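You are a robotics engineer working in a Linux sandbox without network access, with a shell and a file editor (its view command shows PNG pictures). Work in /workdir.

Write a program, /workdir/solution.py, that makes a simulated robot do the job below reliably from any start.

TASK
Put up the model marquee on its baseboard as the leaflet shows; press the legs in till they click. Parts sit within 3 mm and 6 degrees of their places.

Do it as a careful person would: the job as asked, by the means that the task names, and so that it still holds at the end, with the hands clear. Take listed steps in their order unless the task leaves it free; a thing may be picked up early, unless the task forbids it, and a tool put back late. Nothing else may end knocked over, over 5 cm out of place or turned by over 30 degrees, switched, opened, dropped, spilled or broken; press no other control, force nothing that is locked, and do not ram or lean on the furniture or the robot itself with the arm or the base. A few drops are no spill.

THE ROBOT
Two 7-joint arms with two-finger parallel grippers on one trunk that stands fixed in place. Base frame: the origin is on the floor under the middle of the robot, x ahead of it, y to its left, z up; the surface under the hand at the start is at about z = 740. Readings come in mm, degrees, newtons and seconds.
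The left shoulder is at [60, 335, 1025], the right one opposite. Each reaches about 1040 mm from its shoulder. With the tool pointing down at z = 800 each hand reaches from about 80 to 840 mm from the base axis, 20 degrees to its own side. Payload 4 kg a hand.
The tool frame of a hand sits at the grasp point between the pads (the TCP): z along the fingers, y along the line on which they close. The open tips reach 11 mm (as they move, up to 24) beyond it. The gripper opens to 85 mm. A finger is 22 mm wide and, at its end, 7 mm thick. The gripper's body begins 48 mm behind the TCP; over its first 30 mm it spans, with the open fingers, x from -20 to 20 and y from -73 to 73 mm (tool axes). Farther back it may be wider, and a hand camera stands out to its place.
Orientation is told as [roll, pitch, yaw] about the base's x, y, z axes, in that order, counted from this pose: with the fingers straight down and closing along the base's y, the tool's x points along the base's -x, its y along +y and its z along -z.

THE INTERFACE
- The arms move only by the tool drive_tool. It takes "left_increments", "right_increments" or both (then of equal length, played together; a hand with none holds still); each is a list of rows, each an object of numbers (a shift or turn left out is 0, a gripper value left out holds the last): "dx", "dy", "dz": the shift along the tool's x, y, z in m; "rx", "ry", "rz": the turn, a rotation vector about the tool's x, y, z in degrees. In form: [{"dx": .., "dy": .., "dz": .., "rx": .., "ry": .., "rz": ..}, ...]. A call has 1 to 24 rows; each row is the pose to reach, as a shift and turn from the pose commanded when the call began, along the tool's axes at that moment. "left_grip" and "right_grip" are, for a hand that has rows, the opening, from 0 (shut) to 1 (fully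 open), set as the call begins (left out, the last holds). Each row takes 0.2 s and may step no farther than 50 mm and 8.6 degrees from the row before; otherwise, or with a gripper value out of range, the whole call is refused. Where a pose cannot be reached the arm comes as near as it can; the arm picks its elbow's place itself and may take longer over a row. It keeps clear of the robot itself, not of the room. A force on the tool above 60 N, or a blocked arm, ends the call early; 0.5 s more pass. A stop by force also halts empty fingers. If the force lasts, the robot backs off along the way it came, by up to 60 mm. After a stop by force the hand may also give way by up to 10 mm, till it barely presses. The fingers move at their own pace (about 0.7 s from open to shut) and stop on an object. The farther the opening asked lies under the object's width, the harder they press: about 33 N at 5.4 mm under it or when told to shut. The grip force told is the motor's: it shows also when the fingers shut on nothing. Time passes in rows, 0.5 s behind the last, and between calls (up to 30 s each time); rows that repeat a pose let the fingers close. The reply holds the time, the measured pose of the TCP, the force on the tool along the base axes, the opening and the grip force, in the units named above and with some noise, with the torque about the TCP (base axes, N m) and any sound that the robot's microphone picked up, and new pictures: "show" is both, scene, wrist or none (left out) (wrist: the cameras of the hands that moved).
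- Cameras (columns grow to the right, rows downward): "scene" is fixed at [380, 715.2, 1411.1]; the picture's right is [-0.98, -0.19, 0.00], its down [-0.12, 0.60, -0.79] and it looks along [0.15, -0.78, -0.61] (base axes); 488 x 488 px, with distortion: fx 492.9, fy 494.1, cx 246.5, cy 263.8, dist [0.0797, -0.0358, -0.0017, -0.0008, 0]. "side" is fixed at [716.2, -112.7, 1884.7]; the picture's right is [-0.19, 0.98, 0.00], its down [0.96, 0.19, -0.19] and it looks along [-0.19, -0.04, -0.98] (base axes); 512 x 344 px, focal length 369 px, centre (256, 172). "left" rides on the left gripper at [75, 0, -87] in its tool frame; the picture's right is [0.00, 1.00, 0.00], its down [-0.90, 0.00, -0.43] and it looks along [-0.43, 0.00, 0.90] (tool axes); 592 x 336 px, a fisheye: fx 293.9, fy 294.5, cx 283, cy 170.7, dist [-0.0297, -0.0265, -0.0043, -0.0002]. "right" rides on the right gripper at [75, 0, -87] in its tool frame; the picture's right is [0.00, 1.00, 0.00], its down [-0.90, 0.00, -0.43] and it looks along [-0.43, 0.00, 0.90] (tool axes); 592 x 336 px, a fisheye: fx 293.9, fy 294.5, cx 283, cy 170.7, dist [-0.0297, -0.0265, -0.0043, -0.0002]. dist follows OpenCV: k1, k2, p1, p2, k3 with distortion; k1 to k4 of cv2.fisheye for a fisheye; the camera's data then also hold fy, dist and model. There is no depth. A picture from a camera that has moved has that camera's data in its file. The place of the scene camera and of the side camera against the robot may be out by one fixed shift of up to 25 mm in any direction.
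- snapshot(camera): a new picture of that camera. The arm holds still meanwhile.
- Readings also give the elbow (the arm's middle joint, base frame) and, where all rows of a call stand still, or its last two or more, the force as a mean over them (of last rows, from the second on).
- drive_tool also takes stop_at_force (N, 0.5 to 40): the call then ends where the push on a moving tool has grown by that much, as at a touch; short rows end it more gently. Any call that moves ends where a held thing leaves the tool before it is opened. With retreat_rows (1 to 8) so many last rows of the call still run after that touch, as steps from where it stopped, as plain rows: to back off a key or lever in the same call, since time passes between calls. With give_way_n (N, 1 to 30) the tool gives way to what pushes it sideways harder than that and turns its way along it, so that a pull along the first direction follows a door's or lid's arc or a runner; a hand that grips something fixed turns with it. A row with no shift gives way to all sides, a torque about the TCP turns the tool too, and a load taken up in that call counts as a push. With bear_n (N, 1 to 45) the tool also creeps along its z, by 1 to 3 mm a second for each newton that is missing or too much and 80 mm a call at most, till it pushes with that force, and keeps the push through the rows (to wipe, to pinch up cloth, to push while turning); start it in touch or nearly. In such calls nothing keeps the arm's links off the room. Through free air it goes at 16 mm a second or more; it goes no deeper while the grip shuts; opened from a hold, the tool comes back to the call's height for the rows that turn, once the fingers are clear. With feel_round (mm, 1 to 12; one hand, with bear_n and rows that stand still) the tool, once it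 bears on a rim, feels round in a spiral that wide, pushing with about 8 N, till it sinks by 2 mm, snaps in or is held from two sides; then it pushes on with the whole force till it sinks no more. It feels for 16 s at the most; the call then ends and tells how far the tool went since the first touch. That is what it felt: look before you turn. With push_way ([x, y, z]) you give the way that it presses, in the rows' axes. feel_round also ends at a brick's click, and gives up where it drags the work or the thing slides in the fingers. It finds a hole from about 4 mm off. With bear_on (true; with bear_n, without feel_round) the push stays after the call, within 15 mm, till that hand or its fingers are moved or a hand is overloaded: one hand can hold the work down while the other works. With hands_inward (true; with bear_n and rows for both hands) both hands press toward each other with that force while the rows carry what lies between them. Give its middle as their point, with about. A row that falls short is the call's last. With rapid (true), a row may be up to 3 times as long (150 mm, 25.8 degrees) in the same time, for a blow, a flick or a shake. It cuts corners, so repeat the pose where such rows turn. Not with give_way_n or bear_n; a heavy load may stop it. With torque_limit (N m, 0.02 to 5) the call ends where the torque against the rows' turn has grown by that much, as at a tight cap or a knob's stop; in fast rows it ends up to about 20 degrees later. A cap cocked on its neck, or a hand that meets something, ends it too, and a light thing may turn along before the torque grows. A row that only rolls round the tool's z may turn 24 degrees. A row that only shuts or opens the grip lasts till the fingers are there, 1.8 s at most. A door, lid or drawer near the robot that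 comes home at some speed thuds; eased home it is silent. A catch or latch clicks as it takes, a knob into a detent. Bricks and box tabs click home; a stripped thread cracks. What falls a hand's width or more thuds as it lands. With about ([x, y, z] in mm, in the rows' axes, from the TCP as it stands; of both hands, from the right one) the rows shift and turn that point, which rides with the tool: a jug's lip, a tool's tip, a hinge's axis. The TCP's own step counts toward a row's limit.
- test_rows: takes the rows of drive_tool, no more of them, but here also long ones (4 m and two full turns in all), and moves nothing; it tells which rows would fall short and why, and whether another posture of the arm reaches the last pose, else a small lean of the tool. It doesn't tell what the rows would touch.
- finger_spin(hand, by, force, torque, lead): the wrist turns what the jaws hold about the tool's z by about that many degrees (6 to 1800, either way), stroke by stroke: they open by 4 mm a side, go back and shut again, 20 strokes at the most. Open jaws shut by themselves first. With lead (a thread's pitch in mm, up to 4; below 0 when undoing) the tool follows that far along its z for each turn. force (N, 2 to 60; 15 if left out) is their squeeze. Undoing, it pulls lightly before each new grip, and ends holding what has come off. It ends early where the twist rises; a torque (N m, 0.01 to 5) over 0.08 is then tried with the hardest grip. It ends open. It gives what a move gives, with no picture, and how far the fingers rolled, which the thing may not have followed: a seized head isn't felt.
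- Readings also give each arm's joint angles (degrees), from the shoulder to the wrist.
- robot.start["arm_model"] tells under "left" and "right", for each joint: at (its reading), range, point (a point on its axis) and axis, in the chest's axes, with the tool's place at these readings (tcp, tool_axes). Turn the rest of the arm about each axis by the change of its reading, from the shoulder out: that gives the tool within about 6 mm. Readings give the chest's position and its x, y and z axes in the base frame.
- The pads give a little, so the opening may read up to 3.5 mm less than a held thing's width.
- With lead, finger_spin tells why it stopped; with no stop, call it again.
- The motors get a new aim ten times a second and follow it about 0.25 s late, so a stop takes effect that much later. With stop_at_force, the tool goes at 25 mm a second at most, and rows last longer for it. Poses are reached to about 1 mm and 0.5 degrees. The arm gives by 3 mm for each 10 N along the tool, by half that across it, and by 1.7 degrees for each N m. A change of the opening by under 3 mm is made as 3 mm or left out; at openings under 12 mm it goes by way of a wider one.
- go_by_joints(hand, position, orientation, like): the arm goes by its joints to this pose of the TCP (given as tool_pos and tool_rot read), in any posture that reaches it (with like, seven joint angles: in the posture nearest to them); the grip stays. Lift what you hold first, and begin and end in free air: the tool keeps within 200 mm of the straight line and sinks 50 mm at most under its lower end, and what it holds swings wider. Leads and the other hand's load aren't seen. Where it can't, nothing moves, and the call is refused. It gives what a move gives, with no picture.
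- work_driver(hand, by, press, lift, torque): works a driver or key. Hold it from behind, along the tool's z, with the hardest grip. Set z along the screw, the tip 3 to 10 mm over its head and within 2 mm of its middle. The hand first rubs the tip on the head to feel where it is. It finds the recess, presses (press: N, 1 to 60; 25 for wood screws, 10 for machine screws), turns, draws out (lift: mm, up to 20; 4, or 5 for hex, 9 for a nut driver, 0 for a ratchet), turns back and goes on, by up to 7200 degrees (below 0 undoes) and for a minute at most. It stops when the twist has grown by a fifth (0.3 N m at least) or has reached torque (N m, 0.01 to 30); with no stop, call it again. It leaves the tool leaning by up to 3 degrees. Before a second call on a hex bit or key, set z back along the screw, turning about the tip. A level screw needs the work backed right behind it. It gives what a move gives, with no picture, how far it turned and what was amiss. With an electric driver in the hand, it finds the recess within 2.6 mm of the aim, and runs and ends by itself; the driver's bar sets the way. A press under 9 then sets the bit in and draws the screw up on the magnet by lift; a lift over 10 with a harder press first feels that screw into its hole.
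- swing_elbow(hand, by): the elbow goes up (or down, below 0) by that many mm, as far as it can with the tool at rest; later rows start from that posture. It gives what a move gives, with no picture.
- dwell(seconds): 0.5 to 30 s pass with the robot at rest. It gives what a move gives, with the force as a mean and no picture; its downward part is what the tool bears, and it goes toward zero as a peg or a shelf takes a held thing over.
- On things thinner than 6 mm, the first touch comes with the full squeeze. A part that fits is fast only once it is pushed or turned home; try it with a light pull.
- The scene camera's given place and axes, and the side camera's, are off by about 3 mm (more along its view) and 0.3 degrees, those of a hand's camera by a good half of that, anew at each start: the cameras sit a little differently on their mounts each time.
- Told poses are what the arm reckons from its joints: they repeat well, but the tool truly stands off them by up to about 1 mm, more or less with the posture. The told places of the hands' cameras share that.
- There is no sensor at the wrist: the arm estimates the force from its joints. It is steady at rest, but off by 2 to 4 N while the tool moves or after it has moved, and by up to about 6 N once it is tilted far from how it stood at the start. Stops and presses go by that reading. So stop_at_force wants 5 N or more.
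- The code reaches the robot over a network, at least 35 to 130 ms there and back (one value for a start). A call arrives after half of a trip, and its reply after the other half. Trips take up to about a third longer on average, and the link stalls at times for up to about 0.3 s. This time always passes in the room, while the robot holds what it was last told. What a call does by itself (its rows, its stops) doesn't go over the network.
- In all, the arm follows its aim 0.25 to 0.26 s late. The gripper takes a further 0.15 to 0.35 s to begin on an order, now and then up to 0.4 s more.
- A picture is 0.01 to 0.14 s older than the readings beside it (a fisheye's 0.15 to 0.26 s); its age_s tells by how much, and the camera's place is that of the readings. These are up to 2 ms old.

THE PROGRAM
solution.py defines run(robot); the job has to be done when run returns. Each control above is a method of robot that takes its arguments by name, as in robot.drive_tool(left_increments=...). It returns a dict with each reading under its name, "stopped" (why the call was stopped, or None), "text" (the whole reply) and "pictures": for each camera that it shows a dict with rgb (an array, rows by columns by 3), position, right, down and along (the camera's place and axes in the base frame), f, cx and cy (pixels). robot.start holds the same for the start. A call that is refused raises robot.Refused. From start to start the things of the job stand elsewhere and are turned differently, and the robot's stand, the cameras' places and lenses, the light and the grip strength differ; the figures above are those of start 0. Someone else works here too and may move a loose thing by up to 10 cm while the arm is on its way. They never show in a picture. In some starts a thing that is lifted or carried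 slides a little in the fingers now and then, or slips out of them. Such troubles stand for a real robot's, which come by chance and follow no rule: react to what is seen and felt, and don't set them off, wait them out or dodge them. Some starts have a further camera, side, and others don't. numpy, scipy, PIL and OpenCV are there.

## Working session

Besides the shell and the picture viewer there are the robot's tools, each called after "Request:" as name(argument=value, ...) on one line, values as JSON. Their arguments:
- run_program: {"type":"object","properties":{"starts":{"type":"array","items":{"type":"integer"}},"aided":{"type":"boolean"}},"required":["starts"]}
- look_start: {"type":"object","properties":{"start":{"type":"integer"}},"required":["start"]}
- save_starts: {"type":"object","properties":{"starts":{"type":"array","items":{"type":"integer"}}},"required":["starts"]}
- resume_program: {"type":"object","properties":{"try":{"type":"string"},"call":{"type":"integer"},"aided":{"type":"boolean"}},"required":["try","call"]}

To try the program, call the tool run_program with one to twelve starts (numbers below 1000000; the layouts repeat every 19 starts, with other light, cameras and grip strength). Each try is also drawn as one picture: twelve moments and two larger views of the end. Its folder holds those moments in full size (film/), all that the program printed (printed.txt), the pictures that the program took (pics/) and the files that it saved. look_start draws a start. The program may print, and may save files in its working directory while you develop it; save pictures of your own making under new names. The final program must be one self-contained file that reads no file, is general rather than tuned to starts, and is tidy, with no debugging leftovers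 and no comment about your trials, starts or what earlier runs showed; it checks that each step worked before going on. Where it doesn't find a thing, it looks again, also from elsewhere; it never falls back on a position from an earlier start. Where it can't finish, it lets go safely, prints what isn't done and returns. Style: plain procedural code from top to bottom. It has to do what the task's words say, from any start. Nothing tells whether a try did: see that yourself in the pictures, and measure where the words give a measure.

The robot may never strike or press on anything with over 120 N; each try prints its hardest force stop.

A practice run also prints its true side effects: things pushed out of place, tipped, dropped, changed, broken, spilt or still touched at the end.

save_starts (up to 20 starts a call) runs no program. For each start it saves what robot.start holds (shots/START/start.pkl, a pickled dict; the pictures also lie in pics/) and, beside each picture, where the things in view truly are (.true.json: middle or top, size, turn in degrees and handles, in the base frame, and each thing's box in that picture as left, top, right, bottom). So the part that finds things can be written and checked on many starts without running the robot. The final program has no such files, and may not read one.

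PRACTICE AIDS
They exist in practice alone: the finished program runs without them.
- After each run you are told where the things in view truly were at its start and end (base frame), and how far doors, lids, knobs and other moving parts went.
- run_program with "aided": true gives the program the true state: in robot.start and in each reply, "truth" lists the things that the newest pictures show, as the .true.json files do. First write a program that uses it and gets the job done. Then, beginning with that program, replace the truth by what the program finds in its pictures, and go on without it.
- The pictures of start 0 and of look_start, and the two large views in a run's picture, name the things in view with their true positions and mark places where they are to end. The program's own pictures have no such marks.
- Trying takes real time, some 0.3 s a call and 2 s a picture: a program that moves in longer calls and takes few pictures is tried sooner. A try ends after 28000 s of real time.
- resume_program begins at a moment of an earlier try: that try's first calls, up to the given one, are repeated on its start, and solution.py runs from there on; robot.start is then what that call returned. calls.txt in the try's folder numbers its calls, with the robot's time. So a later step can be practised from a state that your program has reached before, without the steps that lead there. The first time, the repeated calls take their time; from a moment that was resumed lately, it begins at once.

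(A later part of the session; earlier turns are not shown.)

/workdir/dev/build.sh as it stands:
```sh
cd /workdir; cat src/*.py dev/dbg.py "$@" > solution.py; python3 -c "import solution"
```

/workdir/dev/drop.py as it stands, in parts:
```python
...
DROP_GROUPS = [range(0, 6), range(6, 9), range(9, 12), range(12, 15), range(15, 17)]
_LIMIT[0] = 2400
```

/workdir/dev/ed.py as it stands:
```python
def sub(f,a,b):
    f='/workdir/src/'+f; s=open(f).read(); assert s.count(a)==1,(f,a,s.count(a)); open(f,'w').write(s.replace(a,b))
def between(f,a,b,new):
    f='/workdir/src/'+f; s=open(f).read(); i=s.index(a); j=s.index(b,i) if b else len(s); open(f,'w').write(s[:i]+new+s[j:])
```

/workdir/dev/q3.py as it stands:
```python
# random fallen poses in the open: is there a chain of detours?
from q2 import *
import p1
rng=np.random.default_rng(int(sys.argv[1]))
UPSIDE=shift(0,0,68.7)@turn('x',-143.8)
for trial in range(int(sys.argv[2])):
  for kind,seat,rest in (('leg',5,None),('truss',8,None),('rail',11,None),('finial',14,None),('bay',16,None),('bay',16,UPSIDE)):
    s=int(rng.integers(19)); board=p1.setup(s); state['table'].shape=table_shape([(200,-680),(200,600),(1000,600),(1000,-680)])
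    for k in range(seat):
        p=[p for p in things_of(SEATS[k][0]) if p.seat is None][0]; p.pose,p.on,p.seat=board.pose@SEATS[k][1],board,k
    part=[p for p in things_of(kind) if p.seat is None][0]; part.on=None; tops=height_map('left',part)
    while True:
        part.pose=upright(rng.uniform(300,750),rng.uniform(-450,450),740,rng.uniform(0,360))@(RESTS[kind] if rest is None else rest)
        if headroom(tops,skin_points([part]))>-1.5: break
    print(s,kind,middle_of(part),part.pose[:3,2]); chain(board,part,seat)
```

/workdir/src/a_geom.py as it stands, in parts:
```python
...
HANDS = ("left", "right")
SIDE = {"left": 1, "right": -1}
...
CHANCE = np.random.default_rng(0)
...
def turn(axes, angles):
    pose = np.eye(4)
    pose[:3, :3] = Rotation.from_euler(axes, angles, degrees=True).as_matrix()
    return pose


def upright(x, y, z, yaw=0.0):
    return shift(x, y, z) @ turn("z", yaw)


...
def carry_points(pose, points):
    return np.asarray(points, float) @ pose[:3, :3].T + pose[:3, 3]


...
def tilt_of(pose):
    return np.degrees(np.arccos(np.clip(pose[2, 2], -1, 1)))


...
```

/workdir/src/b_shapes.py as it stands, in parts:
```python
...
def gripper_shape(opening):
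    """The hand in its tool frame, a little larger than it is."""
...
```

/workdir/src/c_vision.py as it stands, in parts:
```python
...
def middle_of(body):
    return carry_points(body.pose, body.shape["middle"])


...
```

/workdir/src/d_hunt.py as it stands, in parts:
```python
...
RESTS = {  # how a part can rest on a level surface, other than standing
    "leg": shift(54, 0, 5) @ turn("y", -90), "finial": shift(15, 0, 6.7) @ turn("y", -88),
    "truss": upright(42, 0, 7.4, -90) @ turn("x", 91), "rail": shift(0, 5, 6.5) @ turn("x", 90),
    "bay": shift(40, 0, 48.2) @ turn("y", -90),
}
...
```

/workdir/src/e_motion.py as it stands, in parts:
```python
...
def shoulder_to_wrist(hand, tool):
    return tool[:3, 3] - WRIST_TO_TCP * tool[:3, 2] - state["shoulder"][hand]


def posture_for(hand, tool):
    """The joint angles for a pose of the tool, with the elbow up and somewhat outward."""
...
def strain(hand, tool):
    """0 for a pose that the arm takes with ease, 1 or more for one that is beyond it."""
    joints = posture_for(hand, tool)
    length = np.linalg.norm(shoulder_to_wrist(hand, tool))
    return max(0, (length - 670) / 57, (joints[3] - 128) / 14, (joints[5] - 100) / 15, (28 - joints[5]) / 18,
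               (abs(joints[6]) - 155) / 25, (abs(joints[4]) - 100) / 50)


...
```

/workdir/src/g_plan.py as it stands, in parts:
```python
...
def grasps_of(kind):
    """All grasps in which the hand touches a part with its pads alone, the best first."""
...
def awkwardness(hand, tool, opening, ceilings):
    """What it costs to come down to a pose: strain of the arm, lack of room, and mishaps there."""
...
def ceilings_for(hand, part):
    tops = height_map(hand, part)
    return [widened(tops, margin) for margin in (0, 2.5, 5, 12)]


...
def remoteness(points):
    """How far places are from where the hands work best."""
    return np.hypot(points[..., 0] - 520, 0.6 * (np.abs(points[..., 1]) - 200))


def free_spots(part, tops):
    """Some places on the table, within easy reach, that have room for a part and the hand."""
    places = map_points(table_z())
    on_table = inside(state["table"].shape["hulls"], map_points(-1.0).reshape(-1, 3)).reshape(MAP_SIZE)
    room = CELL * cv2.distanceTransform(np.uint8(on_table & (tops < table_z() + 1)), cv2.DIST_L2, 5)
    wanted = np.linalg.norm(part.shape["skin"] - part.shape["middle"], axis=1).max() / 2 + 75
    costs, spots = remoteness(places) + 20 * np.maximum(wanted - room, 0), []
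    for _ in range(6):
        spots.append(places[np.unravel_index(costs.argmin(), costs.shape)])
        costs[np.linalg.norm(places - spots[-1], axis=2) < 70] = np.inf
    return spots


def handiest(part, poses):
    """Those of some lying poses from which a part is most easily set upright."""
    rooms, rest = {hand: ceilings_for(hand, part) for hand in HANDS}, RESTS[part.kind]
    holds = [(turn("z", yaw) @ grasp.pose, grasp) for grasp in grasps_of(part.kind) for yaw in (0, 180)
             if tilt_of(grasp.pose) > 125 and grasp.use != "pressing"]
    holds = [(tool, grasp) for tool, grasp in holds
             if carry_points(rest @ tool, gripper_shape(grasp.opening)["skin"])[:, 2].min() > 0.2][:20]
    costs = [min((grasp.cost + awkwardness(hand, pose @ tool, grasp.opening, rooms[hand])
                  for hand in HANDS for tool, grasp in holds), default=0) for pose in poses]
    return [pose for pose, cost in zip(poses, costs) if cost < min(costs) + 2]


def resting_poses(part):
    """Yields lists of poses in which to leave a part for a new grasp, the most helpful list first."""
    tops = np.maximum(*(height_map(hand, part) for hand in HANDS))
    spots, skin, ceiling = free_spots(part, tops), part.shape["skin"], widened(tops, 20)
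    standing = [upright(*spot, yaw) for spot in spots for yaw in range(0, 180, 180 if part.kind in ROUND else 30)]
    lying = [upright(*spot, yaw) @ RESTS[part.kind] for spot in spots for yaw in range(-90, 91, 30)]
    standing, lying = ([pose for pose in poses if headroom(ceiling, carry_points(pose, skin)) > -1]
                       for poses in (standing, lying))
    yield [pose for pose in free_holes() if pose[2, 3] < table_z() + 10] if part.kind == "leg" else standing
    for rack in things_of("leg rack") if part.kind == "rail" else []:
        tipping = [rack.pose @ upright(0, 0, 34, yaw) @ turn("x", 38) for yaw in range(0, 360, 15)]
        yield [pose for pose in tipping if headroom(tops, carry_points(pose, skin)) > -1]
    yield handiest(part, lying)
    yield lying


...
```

```bash
cd /workdir/dev; python3 - <<'E'
from ed import *
between('g_plan.py','def handiest','def resting_poses','''def handiest(part, poses):
    """A few of some lying poses, drawn from those in which a part is most easily set upright."""
    rooms, costs = {hand: ceilings_for(hand, part) for hand in HANDS}, []
    holds = [(turn("z", yaw) @ grasp.pose, grasp) for grasp in grasps_of(part.kind) for yaw in (0, 180)
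             if tilt_of(grasp.pose) > 125 and grasp.use != "pressing"]
    holds = [(tool, grasp) for tool, grasp in holds
             if all(carry_points(rest @ tool, gripper_shape(grasp.opening)["skin"])[:, 2].min() > 0.2
                    for rest in (RESTS[part.kind], np.eye(4)))]
    for pose in poses:
        hand = "left" if pose[1, 3] > 0 else "right"
        costs.append(min((grasp.cost + awkwardness(hand, pose @ tool, grasp.opening, rooms[hand])
                          for tool, grasp in holds[:20]), default=0) + 2 * CHANCE.random())
    return [poses[k] for k in np.argsort(costs)[:6] if np.isfinite(costs[k])]


''')
sub('e_motion.py','''    joints = posture_for(hand, tool)
    length = np.linalg.norm(shoulder_to_wrist(hand, tool))
    return max(0, (length - 670) / 57, (joints[3] - 128) / 14, (joints[5] - 100) / 15, (28 - joints[5]) / 18,
               (abs(joints[6]) - 155) / 25, (abs(joints[4]) - 100) / 50)''','''    joints, reach = posture_for(hand, tool), shoulder_to_wrist(hand, tool)
    near_trunk = min((200 - reach[0]) / 80, (-SIDE[hand] * reach[1] - 35) / 100)
    return max(0, near_trunk, (np.linalg.norm(reach) - 670) / 57, (joints[3] - 128) / 14, (abs(joints[4]) - 100) / 50,
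               (joints[5] - 100) / 15, (28 - joints[5]) / 18, (abs(joints[6]) - 155) / 25)''')
E
export OMP_NUM_THREADS=1; (python3 q2.py 011 32; python3 q3.py 1 2) > /tmp/a 2>&1 & python3 q3.py 2 2 > /tmp/b 2>&1; wait; cat /tmp/a /tmp/b | sed 's/array//g; s/  */ /g' | grep -v -A0 "^ direct" | grep -v '^--' | cut -c1-150
```

```text
32 truss [511.39 72.22 759.61] [ 0. 0.97 -0.25]
 push 1 174 ('left', ([614.63, 23.9 , 788.4 ]), ([-35.53, 57.98, 0. ]))
 other None
 detour 49 ('left', ([ 0. , -17. , 49.5]), 69, 85, 4.6, 15, 1, ([606. , 321.13, 747.55]), ([-0.5 , 0.87, -0.02]))
 detour 2 ('left', ([ -0. , -17.43, 88.19]), 4.5, 22, 6.9, 61, 30, ([655. , 370. , 740.15]), ([0., 0., 1.]))
8 leg [360.32 -87.18 745. ] [-0.29 -0.96 0. ]
9 truss [418.04 225.35 746.67] [ 0.19 -0.98 -0.02]
 detour 49 ('left', ([ 0. , -10. , 49.5]), 69, 85, 4.0, 1, 1, ([486. , 298.63, 747.4 ]), ([-0.5 , 0.87, -0.02]))
 detour 2 ('left', ([ -0. , -17.43, 88.19]), 4.5, 22, 6.9, 61, 30, ([577.5, 390. , 740. ]), ([0., 0., 1.]))
9 rail [741.33 415.49 746.5 ] [-0.99 0.16 0. ]
 detour 31 ('left', ([-95. , -18.5, 5. ]), 10, 27, 5.4, 0, 52, ([452. , 69.5, 774. ]), ([ 0.15, -0.6 , 0.79]))
9 finial [580.6 249.04 747.22] [0.76 0.65 0.03]
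14 bay [ 566.02 -214.65 788.2 ] [-0.54 0.84 0. ]
 detour 15 ('right', ([-14.19, 86.2 , -8.43]), 2.4, 19, 12.3, 30, 30, ([ 552.5 , -317.86, 788.2 ]), ([-0.5 , -0.87, 0. ]))
17 bay [ 405.44 -361.55 775.21] [ 0.47 0.36 -0.81]
 detour 7 ('right', ([-47.25, 86.2 , -7.02]), 2.4, 19, 6.4, 46, 60, ([592.5, 350. , 788.2]), ([-0., 1., 0.]))
12 leg [303.19 131.13 745. ] [0.19 0.98 0. ]
16 truss [ 409.46 -218.81 746.67] [-0.9 -0.44 -0.02]
 detour 5 ('right', ([-1.74, -9.85, 49.5 ]), 69, 85, 4.2, 10, 10, ([ 360. , -325.5, 747.4]), ([ 0. , -1. , -0.02]))
 detour 2 ('right', ([ -0. , -17.43, 88.19]), 4.5, 22, 6.9, 61, 30, ([ 777.5, -557.5, 740. ]), ([0., 0., 1.]))
17 rail [559.51 424.52 746.5 ] [-0.99 -0.15 0. ]
 detour 17 ('left', ([-95. , -18.5, 5. ]), 10, 27, 5.4, 0, 52, ([420. , 169.5, 774. ]), ([ 0.11, -0.61, 0.79]))
4 finial [334.68 -10.43 747.22] [-0.23 -0.97 0.03]
5 bay [ 681.3 -336.49 788.2 ] [0.1 0.99 0. ]
2 bay [415.02 440.68 775.21] [ 0.59 0.03 -0.81]
 detour 4 ('left', ([43.81, 86.2 , -6.97]), 2.4, 19, 5.2, 41, 70, ([ 380. , -267.5, 788.2]), ([-0., -1., 0.]))
15 leg [ 348.25 -355.89 745. ] [-0.3 -0.95 0. ]
4 truss [567.03 325.91 746.67] [ 0.93 -0.38 -0.02]
 detour 48 ('left', ([ 0. , -10. , 49.5]), 69, 85, 4.0, 1, 1, ([546. , 313.63, 747.4 ]), ([-0.5 , 0.87, -0.02]))
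 detour 2 ('left', ([ -0. , -17.43, 88.19]), 4.5, 22, 6.9, 61, 30, ([587.5, 382.5, 740. ]), ([0., 0., 1.]))
9 rail [576.17 296.42 746.5 ] [0.01 1. 0. ]
 detour 33 ('left', ([-95. , -18.5, 5. ]), 10, 27, 5.4, 0, 52, ([452. , 69.5, 774. ]), ([ 0.15, -0.6 , 0.79]))
16 finial [ 611.67 -144.87 747.22] [0.99 0.14 0.03]
 detour 76 None
1 bay [ 345.76 -413.82 788.2 ] [0.3 0.95 0. ]
4 bay [526.48 370.46 775.21] [ 0.51 0.3 -0.81]
 detour 6 ('left', ([-43.81, 86.2 , -6.97]), 2.4, 19, 5.2, 41, 70, ([417.5, 252.5, 788.2]), ([-0., 1., 0.]))
8 leg [ 483.25 -273.43 745. ] [-0.47 -0.88 0. ]
7 truss [526.81 393.59 746.67] [-0. 1. -0.02]
 detour 2 ('left', ([ -0. , -17.43, 88.19]), 4.5, 22, 6.9, 61, 30, ([697.5, 427.5, 740. ]), ([0., 0., 1.]))
1 rail [ 318.91 -183.47 746.5 ] [-0.44 -0.9 0. ]
 detour 15 ('left', ([ 95. , -18.5, 5. ]), 10, 27, 5.4, 0, 52, ([447., 193., 774.]), ([-0.08, -0.61, 0.79]))
10 finial [ 653.06 -438.48 747.22] [ 0.29 -0.96 0.03]
 detour 46 None
9 bay [ 323.06 -100.48 788.2 ] [ 0.67 -0.75 0. ]
0 bay [ 515.92 -429.23 775.21] [-0.47 0.35 -0.81]
 detour 3 ('right', ([43.81, 86.2 , -6.97]), 2.4, 19, 5.2, 41, 70, ([ 572.5, -335. , 788.2]), ([-0., -1., 0.]))
```

```bash
cd /workdir/dev; python3 - <<'E'
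from ed import *
sub('g_plan.py','''    costs, spots = remoteness(places) + 20 * np.maximum(wanted - room, 0), []
''','''    far = np.linalg.norm(places - middle_of(part), axis=2)
    costs, spots = remoteness(places) + 0.4 * far + 20 * np.maximum(wanted - room, 0), []
''')
E
sed -i 's/_LIMIT\[0\] = 2400/_LIMIT[0] = 3600/' drop.py; cd ..; bash dev/build.sh dev/drop.py
```

```text
(no output)
```

Request:
run_program(starts=[38,39,40,41,42,43,44,45,46,47], aided=true)

```text
start 38: the program ran to its end; ended at 1180 s after 450 calls; force stops 0; side effects: none; picture: runs/012_start38/film.png
truly, at the start (base frame, mm): model baseboard middle [654.0, -25.0, 757.0], turned -90.0 degrees; roof truss middle [717.0, 297.0, 792.0], turned -68.0 degrees; roof truss middle [738.0, 246.0, 792.0], turned -68.0 degrees; roof truss middle [758.0, 195.0, 792.0], turned -68.0 degrees; roof rail middle [430.0, -67.0, 760.0], turned -95.0 degrees; roof rail middle [463.0, -70.0, 760.0], turned -95.0 degrees; roof rail middle [496.0, -73.0, 760.0], turned -95.0 degrees; ball finial middle [381.0, -26.0, 755.0], turned 26.0 degrees; ball finial middle [451.0, -424.0, 755.0], turned -66.0 degrees; ball finial middle [531.0, -281.0, 755.0], turned 31.0 degrees; striped roof bay middle [654.0, -269.0, 780.0], turned -104.0 degrees; striped roof bay middle [741.0, -488.0, 780.0], turned -168.0 degrees; marquee leg middle [486.0, 228.0, 800.0], turned -94.0 degrees; marquee leg middle [483.0, 178.0, 800.0], turned -94.0 degrees; marquee leg middle [479.0, 128.0, 800.0], turned -94.0 degrees; marquee leg middle [437.0, 232.0, 800.0], turned -94.0 degrees
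truly, at the end (base frame, mm): model baseboard middle [654.0, -25.0, 757.0], turned -90.0 degrees; roof truss middle [654.0, -140.0, 895.0], turned -90.0 degrees; roof truss middle [654.0, -25.0, 895.0], turned -90.0 degrees; roof truss middle [655.0, 90.0, 895.0], turned -90.0 degrees; roof rail middle [655.0, -25.0, 920.0], turned -90.0 degrees; roof rail middle [579.0, -25.0, 880.0], turned 90.0 degrees; roof rail middle [729.0, -26.0, 880.0], turned 89.0 degrees; ball finial middle [655.0, 89.0, 940.0], turned 6.0 degrees; ball finial middle [653.0, -140.0, 940.0], turned 45.0 degrees; striped roof bay middle [654.0, 33.0, 905.0], turned -90.0 degrees; striped roof bay middle [654.0, -83.0, 905.0], turned -90.0 degrees; marquee leg middle [579.0, -25.0, 812.0], turned -83.0 degrees; marquee leg middle [729.0, -140.0, 812.0], turned -180.0 degrees; marquee leg middle [729.0, -25.0, 812.0], turned -30.0 degrees; marquee leg middle [579.0, -140.0, 812.0], turned -164.0 degrees; marquee leg middle [729.0, 90.0, 812.0], turned -60.0 degrees
The marquee is up.

start 39: the program ran to its end; ended at 1345 s after 518 calls; force stops 0; side effects: none; picture: runs/012_start39/film.png
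truly, at the start (base frame, mm): model baseboard middle [643.0, -87.0, 757.0], turned -99.0 degrees; roof truss middle [664.0, 255.0, 792.0], turned -72.0 degrees; roof truss middle [681.0, 203.0, 792.0], turned -72.0 degrees; roof truss middle [698.0, 150.0, 792.0], turned -72.0 degrees; roof rail middle [405.0, -111.0, 760.0], turned -94.0 degrees; roof rail middle [438.0, -114.0, 760.0], turned -94.0 degrees; roof rail middle [471.0, -116.0, 760.0], turned -94.0 degrees; ball finial middle [485.0, -470.0, 755.0], turned 164.0 degrees; ball finial middle [463.0, -381.0, 755.0], turned -36.0 degrees; ball finial middle [446.0, -325.0, 755.0], turned -89.0 degrees; striped roof bay middle [690.0, -338.0, 780.0], turned -77.0 degrees; striped roof bay middle [691.0, -599.0, 780.0], turned 85.0 degrees; marquee leg middle [465.0, 246.0, 800.0], turned -82.0 degrees; marquee leg middle [472.0, 196.0, 800.0], turned -82.0 degrees; marquee leg middle [479.0, 147.0, 800.0], turned -82.0 degrees; marquee leg middle [415.0, 239.0, 800.0], turned -82.0 degrees
truly, at the end (base frame, mm): model baseboard middle [644.0, -87.0, 757.0], turned -99.0 degrees; roof truss middle [662.0, 27.0, 895.0], turned -99.0 degrees; roof truss middle [644.0, -87.0, 895.0], turned -99.0 degrees; roof truss middle [625.0, -201.0, 895.0], turned -99.0 degrees; roof rail middle [643.0, -88.0, 920.0], turned 81.0 degrees; roof rail middle [569.0, -75.0, 880.0], turned -99.0 degrees; roof rail middle [717.0, -99.0, 880.0], turned -99.0 degrees; ball finial middle [625.0, -201.0, 940.0], turned 36.0 degrees; ball finial middle [662.0, 27.0, 940.0], turned -60.0 degrees; ball finial middle [644.0, -87.0, 940.0], turned -109.0 degrees; striped roof bay middle [653.0, -31.0, 905.0], turned 81.0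 degrees; striped roof bay middle [635.0, -145.0, 905.0], turned -99.0 degrees; marquee leg middle [551.0, -188.0, 812.0], turned -39.0 degrees; marquee leg middle [736.0, 15.0, 812.0], turned -42.0 degrees; marquee leg middle [718.0, -99.0, 812.0], turned -175.0 degrees; marquee leg middle [570.0, -75.0, 812.0], turned -84.0 degrees
The marquee is up.

start 40: the program ran to its end; ended at 1052 s after 437 calls; force stops 0; side effects: none; picture: runs/012_start40/film.png
truly, at the start (base frame, mm): model baseboard middle [522.0, -40.0, 757.0], turned -94.0 degrees; roof truss middle [509.0, 321.0, 792.0], turned -86.0 degrees; roof truss middle [513.0, 266.0, 792.0], turned -86.0 degrees; roof truss middle [516.0, 211.0, 792.0], turned -86.0 degrees; roof rail middle [282.0, -56.0, 760.0], turned -83.0 degrees; roof rail middle [315.0, -52.0, 760.0], turned -83.0 degrees; roof rail middle [348.0, -48.0, 760.0], turned -83.0 degrees; ball finial middle [342.0, -316.0, 755.0], turned -161.0 degrees; ball finial middle [288.0, -254.0, 755.0], turned 59.0 degrees; ball finial middle [320.0, -497.0, 755.0], turned -73.0 degrees; striped roof bay middle [482.0, -291.0, 780.0], turned -103.0 degrees; striped roof bay middle [487.0, -499.0, 780.0], turned 26.0 degrees; marquee leg middle [313.0, 241.0, 800.0], turned -67.0 degrees; marquee leg middle [332.0, 195.0, 800.0], turned -67.0 degrees; marquee leg middle [352.0, 149.0, 800.0], turned -67.0 degrees; marquee leg middle [267.0, 221.0, 800.0], turned -67.0 degrees
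truly, at the end (base frame, mm): model baseboard middle [522.0, -40.0, 757.0], turned -94.0 degrees; roof truss middle [531.0, 74.0, 895.0], turned -94.0 degrees; roof truss middle [522.0, -40.0, 895.0], turned -94.0 degrees; roof truss middle [514.0, -155.0, 895.0], turned -94.0 degrees; roof rail middle [522.0, -40.0, 920.0], turned -94.0 degrees; roof rail middle [447.0, -35.0, 880.0], turned -94.0 degrees; roof rail middle [597.0, -46.0, 880.0], turned -94.0 degrees; ball finial middle [530.0, 75.0, 940.0], turned 149.0 degrees; ball finial middle [522.0, -41.0, 940.0], turned 110.0 degrees; ball finial middle [514.0, -155.0, 940.0], turned -91.0 degrees; striped roof bay middle [526.0, 17.0, 905.0], turned -94.0 degrees; striped roof bay middle [518.0, -98.0, 905.0], turned 86.0 degrees; marquee leg middle [456.0, 80.0, 812.0], turned -163.0 degrees; marquee leg middle [589.0, -160.0, 812.0], turned -108.0 degrees; marquee leg middle [597.0, -46.0, 812.0], turned -49.0 degrees; marquee leg middle [439.0, -149.0, 812.0], turned -93.0 degrees
The marquee is up.

start 41: the program ran to its end; ended at 1180 s after 471 calls; force stops 0; side effects: none; picture: runs/012_start41/film.png
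truly, at the start (base frame, mm): model baseboard middle [599.0, -23.0, 757.0], turned -94.0 degrees; roof truss middle [694.0, 315.0, 792.0], turned -83.0 degrees; roof truss middle [701.0, 261.0, 792.0], turned -83.0 degrees; roof truss middle [707.0, 206.0, 792.0], turned -83.0 degrees; roof rail middle [385.0, -6.0, 760.0], turned -88.0 degrees; roof rail middle [418.0, -4.0, 760.0], turned -88.0 degrees; roof rail middle [451.0, -3.0, 760.0], turned -88.0 degrees; ball finial middle [401.0, -269.0, 755.0], turned -110.0 degrees; ball finial middle [396.0, -198.0, 755.0], turned -15.0 degrees; ball finial middle [363.0, -306.0, 755.0], turned -101.0 degrees; striped roof bay middle [737.0, -297.0, 780.0], turned 4.0 degrees; striped roof bay middle [529.0, -411.0, 780.0], turned -88.0 degrees; marquee leg middle [434.0, 300.0, 800.0], turned -73.0 degrees; marquee leg middle [449.0, 252.0, 800.0], turned -73.0 degrees; marquee leg middle [463.0, 204.0, 800.0], turned -73.0 degrees; marquee leg middle [386.0, 285.0, 800.0], turned -73.0 degrees
truly, at the end (base frame, mm): model baseboard middle [600.0, -23.0, 757.0], turned -94.0 degrees; roof truss middle [609.0, 92.0, 895.0], turned 86.0 degrees; roof truss middle [600.0, -23.0, 895.0], turned -94.0 degrees; roof truss middle [591.0, -137.0, 895.0], turned -95.0 degrees; roof rail middle [601.0, -23.0, 920.0], turned 85.0 degrees; roof rail middle [525.0, -17.0, 880.0], turned -95.0 degrees; roof rail middle [675.0, -29.0, 880.0], turned 85.0 degrees; ball finial middle [609.0, 92.0, 940.0], turned -38.0 degrees; ball finial middle [600.0, -23.0, 940.0], turned 30.0 degrees; ball finial middle [591.0, -137.0, 940.0], turned -94.0 degrees; striped roof bay middle [596.0, -80.0, 905.0], turned 86.0 degrees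; striped roof bay middle [605.0, 35.0, 905.0], turned -94.0 degrees; marquee leg middle [516.0, -132.0, 812.0], turned 108.0 degrees; marquee leg middle [525.0, -17.0, 812.0], turned -34.0 degrees; marquee leg middle [534.0, 98.0, 812.0], turned -65.0 degrees; marquee leg middle [683.0, 86.0, 812.0], turned -49.0 degrees
The marquee is up.

start 42: the program ran to its end; ended at 1159 s after 449 calls; force stops 0; side effects: none; picture: runs/012_start42/film.png
truly, at the start (base frame, mm): model baseboard middle [680.0, -145.0, 757.0], turned -92.0 degrees; roof truss middle [695.0, 219.0, 792.0], turned -105.0 degrees; roof truss middle [681.0, 166.0, 792.0], turned -105.0 degrees; roof truss middle [667.0, 113.0, 792.0], turned -105.0 degrees; roof rail middle [438.0, -159.0, 760.0], turned -103.0 degrees; roof rail middle [470.0, -167.0, 760.0], turned -103.0 degrees; roof rail middle [502.0, -174.0, 760.0], turned -103.0 degrees; ball finial middle [711.0, -429.0, 755.0], turned 28.0 degrees; ball finial middle [409.0, -381.0, 755.0], turned -148.0 degrees; ball finial middle [475.0, -326.0, 755.0], turned -169.0 degrees; striped roof bay middle [590.0, -381.0, 780.0], turned -95.0 degrees; striped roof bay middle [567.0, -551.0, 780.0], turned -162.0 degrees; marquee leg middle [519.0, 139.0, 800.0], turned -93.0 degrees; marquee leg middle [516.0, 89.0, 800.0], turned -93.0 degrees; marquee leg middle [514.0, 39.0, 800.0], turned -93.0 degrees; marquee leg middle [469.0, 141.0, 800.0], turned -93.0 degrees
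truly, at the end (base frame, mm): model baseboard middle [680.0, -145.0, 757.0], turned -92.0 degrees; roof truss middle [685.0, -30.0, 895.0], turned -92.0 degrees; roof truss middle [681.0, -145.0, 895.0], turned -92.0 degrees; roof truss middle [676.0, -260.0, 895.0], turned -92.0 degrees; roof rail middle [681.0, -146.0, 920.0], turned 88.0 degrees; roof rail middle [606.0, -142.0, 880.0], turned -92.0 degrees; roof rail middle [755.0, -148.0, 880.0], turned -92.0 degrees; ball finial middle [686.0, -30.0, 940.0], turned 67.0 degrees; ball finial middle [676.0, -260.0, 940.0], turned -87.0 degrees; ball finial middle [680.0, -145.0, 940.0], turned -141.0 degrees; striped roof bay middle [679.0, -201.0, 905.0], turned -92.0 degrees; striped roof bay middle [683.0, -87.0, 905.0], turned -92.0 degrees; marquee leg middle [755.0, -148.0, 812.0], turned -139.0 degrees; marquee leg middle [760.0, -33.0, 812.0], turned -168.0 degrees; marquee leg middle [610.0, -27.0, 812.0], turned -106.0 degrees; marquee leg middle [751.0, -263.0, 812.0], turned 164.0 degrees
The marquee is up.

start 43: the program crashed; ended at 1772 s after 641 calls; force stops 0; side effects: model finial2 on the floor; picture: runs/012_start43/film.png
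truly, at the start (base frame, mm): model baseboard middle [558.0, 5.0, 757.0], turned -91.0 degrees; roof truss middle [594.0, 344.0, 792.0], turned -105.0 degrees; roof truss middle [580.0, 291.0, 792.0], turned -105.0 degrees; roof truss middle [566.0, 238.0, 792.0], turned -105.0 degrees; roof rail middle [331.0, 15.0, 760.0], turned -99.0 degrees; roof rail middle [364.0, 10.0, 760.0], turned -99.0 degrees; roof rail middle [397.0, 5.0, 760.0], turned -99.0 degrees; ball finial middle [705.0, -243.0, 755.0], turned 58.0 degrees; ball finial middle [426.0, -336.0, 755.0], turned 133.0 degrees; ball finial middle [508.0, -470.0, 755.0], turned 4.0 degrees; striped roof bay middle [535.0, -226.0, 780.0], turned 87.0 degrees; striped roof bay middle [597.0, -386.0, 780.0], turned 83.0 degrees; marquee leg middle [373.0, 350.0, 800.0], turned -98.0 degrees; marquee leg middle [366.0, 300.0, 800.0], turned -98.0 degrees; marquee leg middle [359.0, 251.0, 800.0], turned -98.0 degrees; marquee leg middle [323.0, 357.0, 800.0], turned -98.0 degrees
truly, at the end (base frame, mm): model baseboard middle [559.0, 5.0, 757.0], turned -91.0 degrees; roof truss middle [808.0, -319.0, 782.0], turned 60.0 degrees; roof truss middle [560.0, 5.0, 895.0], turned 89.0 degrees; roof truss middle [562.0, 120.0, 895.0], turned 89.0 degrees; roof rail middle [693.0, 482.0, 745.0], turned -60.0 degrees; roof rail middle [383.0, -370.0, 745.0], turned 30.0 degrees; roof rail middle [758.0, -520.0, 745.0], turned 30.0 degrees; ball finial middle [705.0, -243.0, 755.0], turned 58.0 degrees; ball finial middle [363.0, -233.0, 755.0], turned 87.0 degrees; striped roof bay middle [535.0, -226.0, 780.0], turned 87.0 degrees; striped roof bay middle [597.0, -386.0, 780.0], turned 83.0 degrees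; marquee leg middle [637.0, 119.0, 812.0], turned -91.0 degrees; marquee leg middle [634.0, 4.0, 812.0], turned -91.0 degrees; marquee leg middle [632.0, -111.0, 812.0], turned -136.0 degrees; marquee leg middle [482.0, -108.0, 812.0], turned -76.0 degrees; marquee leg middle [484.0, 7.0, 812.0], turned -76.0 degrees
dev guard

start 44: the program crashed; ended at 1143 s after 421 calls; force stops 0; side effects: model truss1 on the floor; picture: runs/012_start44/film.png
truly, at the start (base frame, mm): model baseboard middle [563.0, -83.0, 757.0], turned -86.0 degrees; roof truss middle [545.0, 256.0, 792.0], turned -72.0 degrees; roof truss middle [562.0, 203.0, 792.0], turned -72.0 degrees; roof truss middle [579.0, 151.0, 792.0], turned -72.0 degrees; roof rail middle [309.0, -57.0, 760.0], turned -86.0 degrees; roof rail middle [342.0, -55.0, 760.0], turned -86.0 degrees; roof rail middle [375.0, -53.0, 760.0], turned -86.0 degrees; ball finial middle [317.0, -257.0, 755.0], turned 44.0 degrees; ball finial middle [396.0, -401.0, 755.0], turned 33.0 degrees; ball finial middle [395.0, -236.0, 755.0], turned 75.0 degrees; striped roof bay middle [506.0, -323.0, 780.0], turned -90.0 degrees; striped roof bay middle [447.0, -556.0, 780.0], turned 177.0 degrees; marquee leg middle [391.0, 240.0, 800.0], turned -84.0 degrees; marquee leg middle [396.0, 191.0, 800.0], turned -84.0 degrees; marquee leg middle [400.0, 141.0, 800.0], turned -84.0 degrees; marquee leg middle [341.0, 236.0, 800.0], turned -84.0 degrees
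truly, at the end (base frame, mm): model baseboard middle [563.0, -83.0, 757.0], turned -86.0 degrees; roof truss middle [563.0, -83.0, 895.0], turned -86.0 degrees; roof truss middle [-43.0, 694.0, 7.0], turned -8.0 degrees; roof truss middle [571.0, -198.0, 895.0], turned -85.0 degrees; roof rail middle [309.0, -57.0, 760.0], turned -86.0 degrees; roof rail middle [342.0, -55.0, 760.0], turned -86.0 degrees; roof rail middle [375.0, -53.0, 760.0], turned -86.0 degrees; ball finial middle [317.0, -257.0, 755.0], turned 44.0 degrees; ball finial middle [396.0, -401.0, 755.0], turned 33.0 degrees; ball finial middle [395.0, -236.0, 755.0], turned 75.0 degrees; striped roof bay middle [506.0, -323.0, 780.0], turned -90.0 degrees; striped roof bay middle [447.0, -556.0, 780.0], turned 177.0 degrees; marquee leg middle [629.0, 37.0, 812.0], turned -72.0 degrees; marquee leg middle [488.0, -89.0, 812.0], turned -99.0 degrees; marquee leg middle [479.0, 26.0, 812.0], turned -84.0 degrees; marquee leg middle [647.0, -192.0, 812.0], turned -131.0 degrees
dev guard

start 45: the program crashed; ended at 362 s after 149 calls; force stops 0; side effects: none; picture: runs/012_start45/film.png
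truly, at the start (base frame, mm): model baseboard middle [548.0, -25.0, 757.0], turned -87.0 degrees; roof truss middle [529.0, 309.0, 792.0], turned -87.0 degrees; roof truss middle [531.0, 254.0, 792.0], turned -87.0 degrees; roof truss middle [534.0, 200.0, 792.0], turned -87.0 degrees; roof rail middle [334.0, -56.0, 760.0], turned -94.0 degrees; roof rail middle [367.0, -59.0, 760.0], turned -94.0 degrees; roof rail middle [400.0, -61.0, 760.0], turned -94.0 degrees; ball finial middle [363.0, -363.0, 755.0], turned -14.0 degrees; ball finial middle [347.0, -235.0, 755.0], turned 102.0 degrees; ball finial middle [333.0, -435.0, 755.0], turned -140.0 degrees; striped roof bay middle [564.0, -277.0, 780.0], turned 82.0 degrees; striped roof bay middle [658.0, -460.0, 780.0], turned -82.0 degrees; marquee leg middle [362.0, 222.0, 800.0], turned -89.0 degrees; marquee leg middle [363.0, 172.0, 800.0], turned -89.0 degrees; marquee leg middle [364.0, 122.0, 800.0], turned -89.0 degrees; marquee leg middle [312.0, 221.0, 800.0], turned -89.0 degrees
truly, at the end (base frame, mm): model baseboard middle [548.0, -25.0, 757.0], turned -87.0 degrees; roof truss middle [529.0, 309.0, 792.0], turned -87.0 degrees; roof truss middle [531.0, 254.0, 792.0], turned -87.0 degrees; roof truss middle [534.0, 200.0, 792.0], turned -87.0 degrees; roof rail middle [334.0, -56.0, 760.0], turned -94.0 degrees; roof rail middle [367.0, -59.0, 760.0], turned -94.0 degrees; roof rail middle [400.0, -61.0, 760.0], turned -94.0 degrees; ball finial middle [363.0, -363.0, 755.0], turned -14.0 degrees; ball finial middle [347.0, -235.0, 755.0], turned 102.0 degrees; ball finial middle [333.0, -435.0, 755.0], turned -140.0 degrees; striped roof bay middle [564.0, -277.0, 780.0], turned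 82.0 degrees; striped roof bay middle [658.0, -460.0, 780.0], turned -82.0 degrees; marquee leg middle [746.0, 52.0, 745.0], turned 1.0 degrees; marquee leg middle [629.0, -136.0, 812.0], turned -132.0 degrees; marquee leg middle [618.0, 93.0, 812.0], turned -57.0 degrees; marquee leg middle [468.0, 86.0, 812.0], turned -102.0 degrees
dev guard

start 46: the program ran to its end; ended at 985 s after 388 calls; force stops 0; side effects: none; picture: runs/012_start46/film.png
truly, at the start (base frame, mm): model baseboard middle [684.0, -46.0, 757.0], turned -79.0 degrees; roof truss middle [638.0, 318.0, 792.0], turned -81.0 degrees; roof truss middle [647.0, 263.0, 792.0], turned -81.0 degrees; roof truss middle [656.0, 209.0, 792.0], turned -81.0 degrees; roof rail middle [456.0, -15.0, 760.0], turned -89.0 degrees; roof rail middle [489.0, -14.0, 760.0], turned -89.0 degrees; roof rail middle [522.0, -14.0, 760.0], turned -89.0 degrees; ball finial middle [816.0, -250.0, 755.0], turned -180.0 degrees; ball finial middle [423.0, -215.0, 755.0], turned -94.0 degrees; ball finial middle [651.0, -413.0, 755.0], turned 60.0 degrees; striped roof bay middle [635.0, -285.0, 780.0], turned -90.0 degrees; striped roof bay middle [534.0, -498.0, 780.0], turned 7.0 degrees; marquee leg middle [483.0, 288.0, 800.0], turned -101.0 degrees; marquee leg middle [474.0, 239.0, 800.0], turned -101.0 degrees; marquee leg middle [465.0, 190.0, 800.0], turned -101.0 degrees; marquee leg middle [434.0, 298.0, 800.0], turned -101.0 degrees
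truly, at the end (base frame, mm): model baseboard middle [684.0, -46.0, 757.0], turned -79.0 degrees; roof truss middle [662.0, 67.0, 895.0], turned -79.0 degrees; roof truss middle [685.0, -46.0, 895.0], turned -78.0 degrees; roof truss middle [707.0, -159.0, 895.0], turned -79.0 degrees; roof rail middle [758.0, -32.0, 880.0], turned -78.0 degrees; roof rail middle [611.0, -61.0, 880.0], turned -78.0 degrees; roof rail middle [685.0, -47.0, 920.0], turned -78.0 degrees; ball finial middle [662.0, 67.0, 940.0], turned -136.0 degrees; ball finial middle [707.0, -159.0, 940.0], turned 150.0 degrees; ball finial middle [685.0, -46.0, 940.0], turned 83.0 degrees; striped roof bay middle [672.0, 12.0, 905.0], turned -78.0 degrees; striped roof bay middle [695.0, -101.0, 905.0], turned -79.0 degrees; marquee leg middle [634.0, -174.0, 812.0], turned -92.0 degrees; marquee leg middle [611.0, -61.0, 812.0], turned -96.0 degrees; marquee leg middle [758.0, -31.0, 812.0], turned 178.0 degrees; marquee leg middle [588.0, 52.0, 812.0], turned -108.0 degrees
The marquee is up.

start 47: the program ran to its end; ended at 2179 s after 782 calls; force stops 0; side effects: none; picture: runs/012_start47/film.png
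truly, at the start (base frame, mm): model baseboard middle [646.0, -142.0, 757.0], turned -89.0 degrees; roof truss middle [705.0, 206.0, 792.0], turned -70.0 degrees; roof truss middle [724.0, 155.0, 792.0], turned -70.0 degrees; roof truss middle [743.0, 103.0, 792.0], turned -70.0 degrees; roof rail middle [419.0, -179.0, 760.0], turned -89.0 degrees; roof rail middle [452.0, -178.0, 760.0], turned -89.0 degrees; roof rail middle [485.0, -178.0, 760.0], turned -89.0 degrees; ball finial middle [407.0, -381.0, 755.0], turned -111.0 degrees; ball finial middle [451.0, -458.0, 755.0], turned -17.0 degrees; ball finial middle [503.0, -503.0, 755.0], turned 38.0 degrees; striped roof bay middle [572.0, -376.0, 780.0], turned -90.0 degrees; striped roof bay middle [643.0, -535.0, 780.0], turned 130.0 degrees; marquee leg middle [478.0, 119.0, 800.0], turned -91.0 degrees; marquee leg middle [477.0, 69.0, 800.0], turned -91.0 degrees; marquee leg middle [476.0, 19.0, 800.0], turned -91.0 degrees; marquee leg middle [428.0, 120.0, 800.0], turned -91.0 degrees
truly, at the end (base frame, mm): model baseboard middle [646.0, -142.0, 757.0], turned -89.0 degrees; roof truss middle [646.0, -142.0, 895.0], turned -89.0 degrees; roof truss middle [645.0, -27.0, 895.0], turned -89.0 degrees; roof truss middle [647.0, -256.0, 895.0], turned -89.0 degrees; roof rail middle [647.0, -141.0, 920.0], turned -89.0 degrees; roof rail middle [722.0, -141.0, 880.0], turned -90.0 degrees; roof rail middle [572.0, -143.0, 880.0], turned 91.0 degrees; ball finial middle [646.0, -27.0, 940.0], turned -40.0 degrees; ball finial middle [647.0, -141.0, 940.0], turned 15.0 degrees; ball finial middle [648.0, -256.0, 940.0], turned -79.0 degrees; striped roof bay middle [646.0, -83.0, 905.0], turned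 -89.0 degrees; striped roof bay middle [648.0, -199.0, 905.0], turned 91.0 degrees; marquee leg middle [572.0, -257.0, 812.0], turned -117.0 degrees; marquee leg middle [571.0, -142.0, 812.0], turned -101.0 degrees; marquee leg middle [570.0, -27.0, 812.0], turned -102.0 degrees; marquee leg middle [720.0, -26.0, 812.0], turned -44.0 degrees
The marquee is up.
```

```bash
cd /workdir; for s in 43 44 45 47; do echo "== $s"; grep -E "TROUBLE|hunt|gone|detour" runs/012_start$s/dbg.txt | sed 's/  */ /g' | awk '!($2=="hunt" && $4<0.07)' | cut -c1-130; done
```

```text
== 43
[90] TROUBLE DEV DROP leg at 7/9
[100] hunt leg 0.25 [515.79 88.91 772.21] [ 0.64 -0.74 -0.2 ] [485.57 121.77 773.42]
[165] TROUBLE DEV DROP truss at 0/26
[174] hunt truss 0.26 [595.01 343.61 793.1 ] [ 0. -0. 1.] [593.03 324.6 813.08]
[265] TROUBLE DEV DROP rail at 2/13
[273] hunt rail 0.39 [378.62 4.24 760.93] [-0. 0. 1.] [391.37 10.68 744.76]
[321] TROUBLE DEV DROP finial at 5/18
[419] ===== - finial left detour 0 0 [ 0. 0. 32.7] 15 32 0.0 [ 0. 0. 1. 362.5 -232.5 740.11] 1674
[441] hunt finial 0.31 [ 362.33 -232.57 755.05] [0. 0. 1.] [ 362.53 -232.87 740.11]
[441] ===== - rail left detour 0 0 [-40. 0. 25.] 13 30 1.5 [ 0. 0. 1. 692.5 482.5 740.11] 1815
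[463] hunt rail 0.44 [692.86 482.05 746.05] [-0. 0. 1.] [692.75 482.15 740.11]
[463] ===== - rail right detour 0 0 [-40. 0. 25.] 13 30 1.5 [ 0. 0. 1. 382.5 -370. 740.11] 1936
[487] hunt rail 0.35 [ 382.76 -370.41 746.01] [ 0. -0. 1.] [ 382.71 -369.83 740.11]
[487] ===== - rail right detour 10 10 [-35.77 0. 27.07] 13 30 2.7 [ 0. 0. 1. 757.5 -517.5 740.11] 2058
[510] hunt rail 0.39 [ 757.68 -518.47 746.29] [-0. 0.01 1. ] [ 758.03 -517.75 740.11]
[510] ===== - truss right detour 20 20 [-3.42 0. 61.4 ] 12 29 0.6 [ 0. 0. 1. 807.5 -317.5 740.11] 2157
[530] hunt truss 0.33 [ 807.42 -317.69 783.15] [0. 0. 1.] [ 808.18 -318.03 740.11]
[530] ===== - finial right detour 53 32 [22.19 0. 19.13] 15 32 6.9 [ -0.5 -0.87 0.03 610. -499.51 746.81] 2224
[537] TROUBLE the fingers did not get the finial
[557] hunt finial 0.07 [ 630.68 -105.66 787.84] [0.23 0.22 0.95] [640. -1.25 870.11]
[641] ===== - finial right detour 5 20 [ 3.42 0. 32.1 ] 15 32 0.6 [ 0. 0. 1. 600. -512.5 740.11] 2496
== 44
[61] TROUBLE DEV DROP leg at 9/14
[69] hunt leg 0.22 [636.91 -11.15 763.15] [ 0.94 -0.35 0.01] [579.93 -35.25 759.97]
[69] ===== - leg right detour 1 0 [20. 0. 70.] 10 27 5.2 [ -0.5 -0.87 0. 724.5 -315.73 745.51] 327
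[91] hunt leg 0.22 [ 697.85 -369.83 744.5 ] [-0.5 -0.86 -0.01] [ 697.28 -362.58 740.51]
[193] TROUBLE DEV DROP truss at 10/11
[315] TROUBLE no truss is to be seen
[421] TROUBLE no truss is to be seen
== 45
[43] TROUBLE DEV DROP leg at 7/11
[51] hunt leg 0.14 [746.95 51.41 747.6 ] [ 0.04 -1. -0.02] [584.93 109.76 773.84]
[60] hunt leg 0.19 [746.04 53.12 744.24] [-0.05 1. -0.01] [746.95 51.41 747.6 ]
[138] TROUBLE no hand can get at the leg
[149] hunt leg 0.23 [746.42 58.96 747.76] [-0.03 1. 0.04] [746.04 53.12 784.62]
[149] TROUBLE no hand can get at the leg
== 47
[75] TROUBLE DEV DROP leg at 9/15
[83] hunt leg 0.18 [ 669.71 -220.56 761.05] [ 0.88 -0.48 0. ] [ 641.09 -181.01 758.23]
[160] TROUBLE DEV DROP truss at 0/14
[171] hunt truss 0.29 [748.86 95.21 798.14] [ 0.14 -0.16 0.98] [734.41 69.53 750.32]
[246] TROUBLE DEV DROP rail at 5/8
[254] hunt rail 0.38 [ 513.09 -145.22 744.73] [0. 0. 1.] [ 570.97 -143.17 869.97]
[263] hunt rail 0.37 [ 513.44 -145.02 745.48] [-0. 0. 1.] [ 513.09 -145.22 744.73]
[263] ===== - rail right detour 20 20 [39.66 0. 27.47] 13 30 3.6 [ 0. 0. 1. 505. 282.5 739.97] 1224
[284] hunt rail 0.43 [506.08 283.66 745.4 ] [ 0.01 -0. 1. ] [505.7 283.19 739.97]
[284] ===== - rail left detour 30 30 [125.57 0. 27.19] 13 23 9.8 [ 0. 0. 1. 900. 330. 739.97] 1326
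[309] hunt rail 0.41 [900.48 330.44 745.72] [-0.01 -0.01 1. ] [899.6 329.6 739.97]
[405] TROUBLE DEV DROP finial at 8/13
[413] hunt finial 0.09 [ 609.13 -303.23 747.13] [-0.99 -0.11 -0.03] [ 594.1 -285.11 869.97]
[422] hunt finial 0.11 [ 607.77 -303.58 747.33] [-0.99 -0.12 0.06] [ 609.13 -303.23 747.13]
[422] ===== - finial right detour 10 10 [ 1.74 0. 32.55] 15 32 0.2 [ 0. 0. 1. 460. 230. 739.97] 1766
[444] hunt finial 0.32 [459.87 231. 755.72] [ 0. -0.01 1. ] [459.8 229.98 739.97]
[444] ===== - finial left detour 20 20 [ 3.42 0. 32.1 ] 15 32 0.6 [ 0. 0. 1. 557.5 365. 739.97] 1888
[464] hunt finial 0.33 [557.4 364.16 755.21] [ 0. -0. 1.] [557.55 364.63 739.97]
[464] ===== - rail right detour 20 20 [-39.66 0. 27.47] 13 30 3.1 [ 0. 0. 1. 820. -632.5 739.97] 2016
[490] hunt rail 0.44 [ 820.37 -632.4 745.31] [0. 0.02 1. ] [ 820.59 -632.66 739.97]
[490] ===== - rail left detour 10 10 [35.77 0. 27.07] 13 30 3.2 [ 0. 0. 1. 755. 362.5 739.97] 2142
[511] hunt rail 0.39 [755.8 362.35 745.49] [-0.02 -0.01 1. ] [755.65 362.31 739.97]
[511] ===== - rail right detour 20 20 [39.66 0. 27.47] 13 30 3.6 [ 0. 0. 1. 460. 332.5 739.97] 2246
[533] hunt rail 0.42 [460.64 333.81 745.66] [ 0.01 -0. 1. ] [460.06 333.07 739.97]
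[533] ===== - truss right detour 20 20 [ 3.42 0. 61.4 ] 12 29 0.6 [ 0. 0. 1. 555. 265. 739.97] 2351
[557] hunt truss 0.37 [555.37 265.68 782.88] [0. 0. 1.] [554.67 264.9 739.97]
[557] ===== - bay right detour 0 0 [ 0. 0. 88.5] 14 31 0.3 [ 0. 0. 1. 472.5 -365. 739.97] 2474
[565] TROUBLE the fingers did not get the bay
[573] hunt bay 0.37 [ 529.48 -424.75 781.26] [0. 0. 1.] [ 570.95 -377.13 739.97]
[654] ===== - finial right detour 15 2 [ -8. -21. 15.] 30 47 7.5 [ -0. 1. 0.03 575. 67.5 746.67] 2683
[678] hunt finial 0.25 [574.63 82.95 747.53] [0.02 1. 0.03] [575.48 82.57 739.97]
[752] TROUBLE DEV DROP bay at 12/15
[760] hunt bay 0.33 [ 645.37 -221.16 923.08] [0.01 0.33 0.94] [ 647.04 -199.69 869.97]
```

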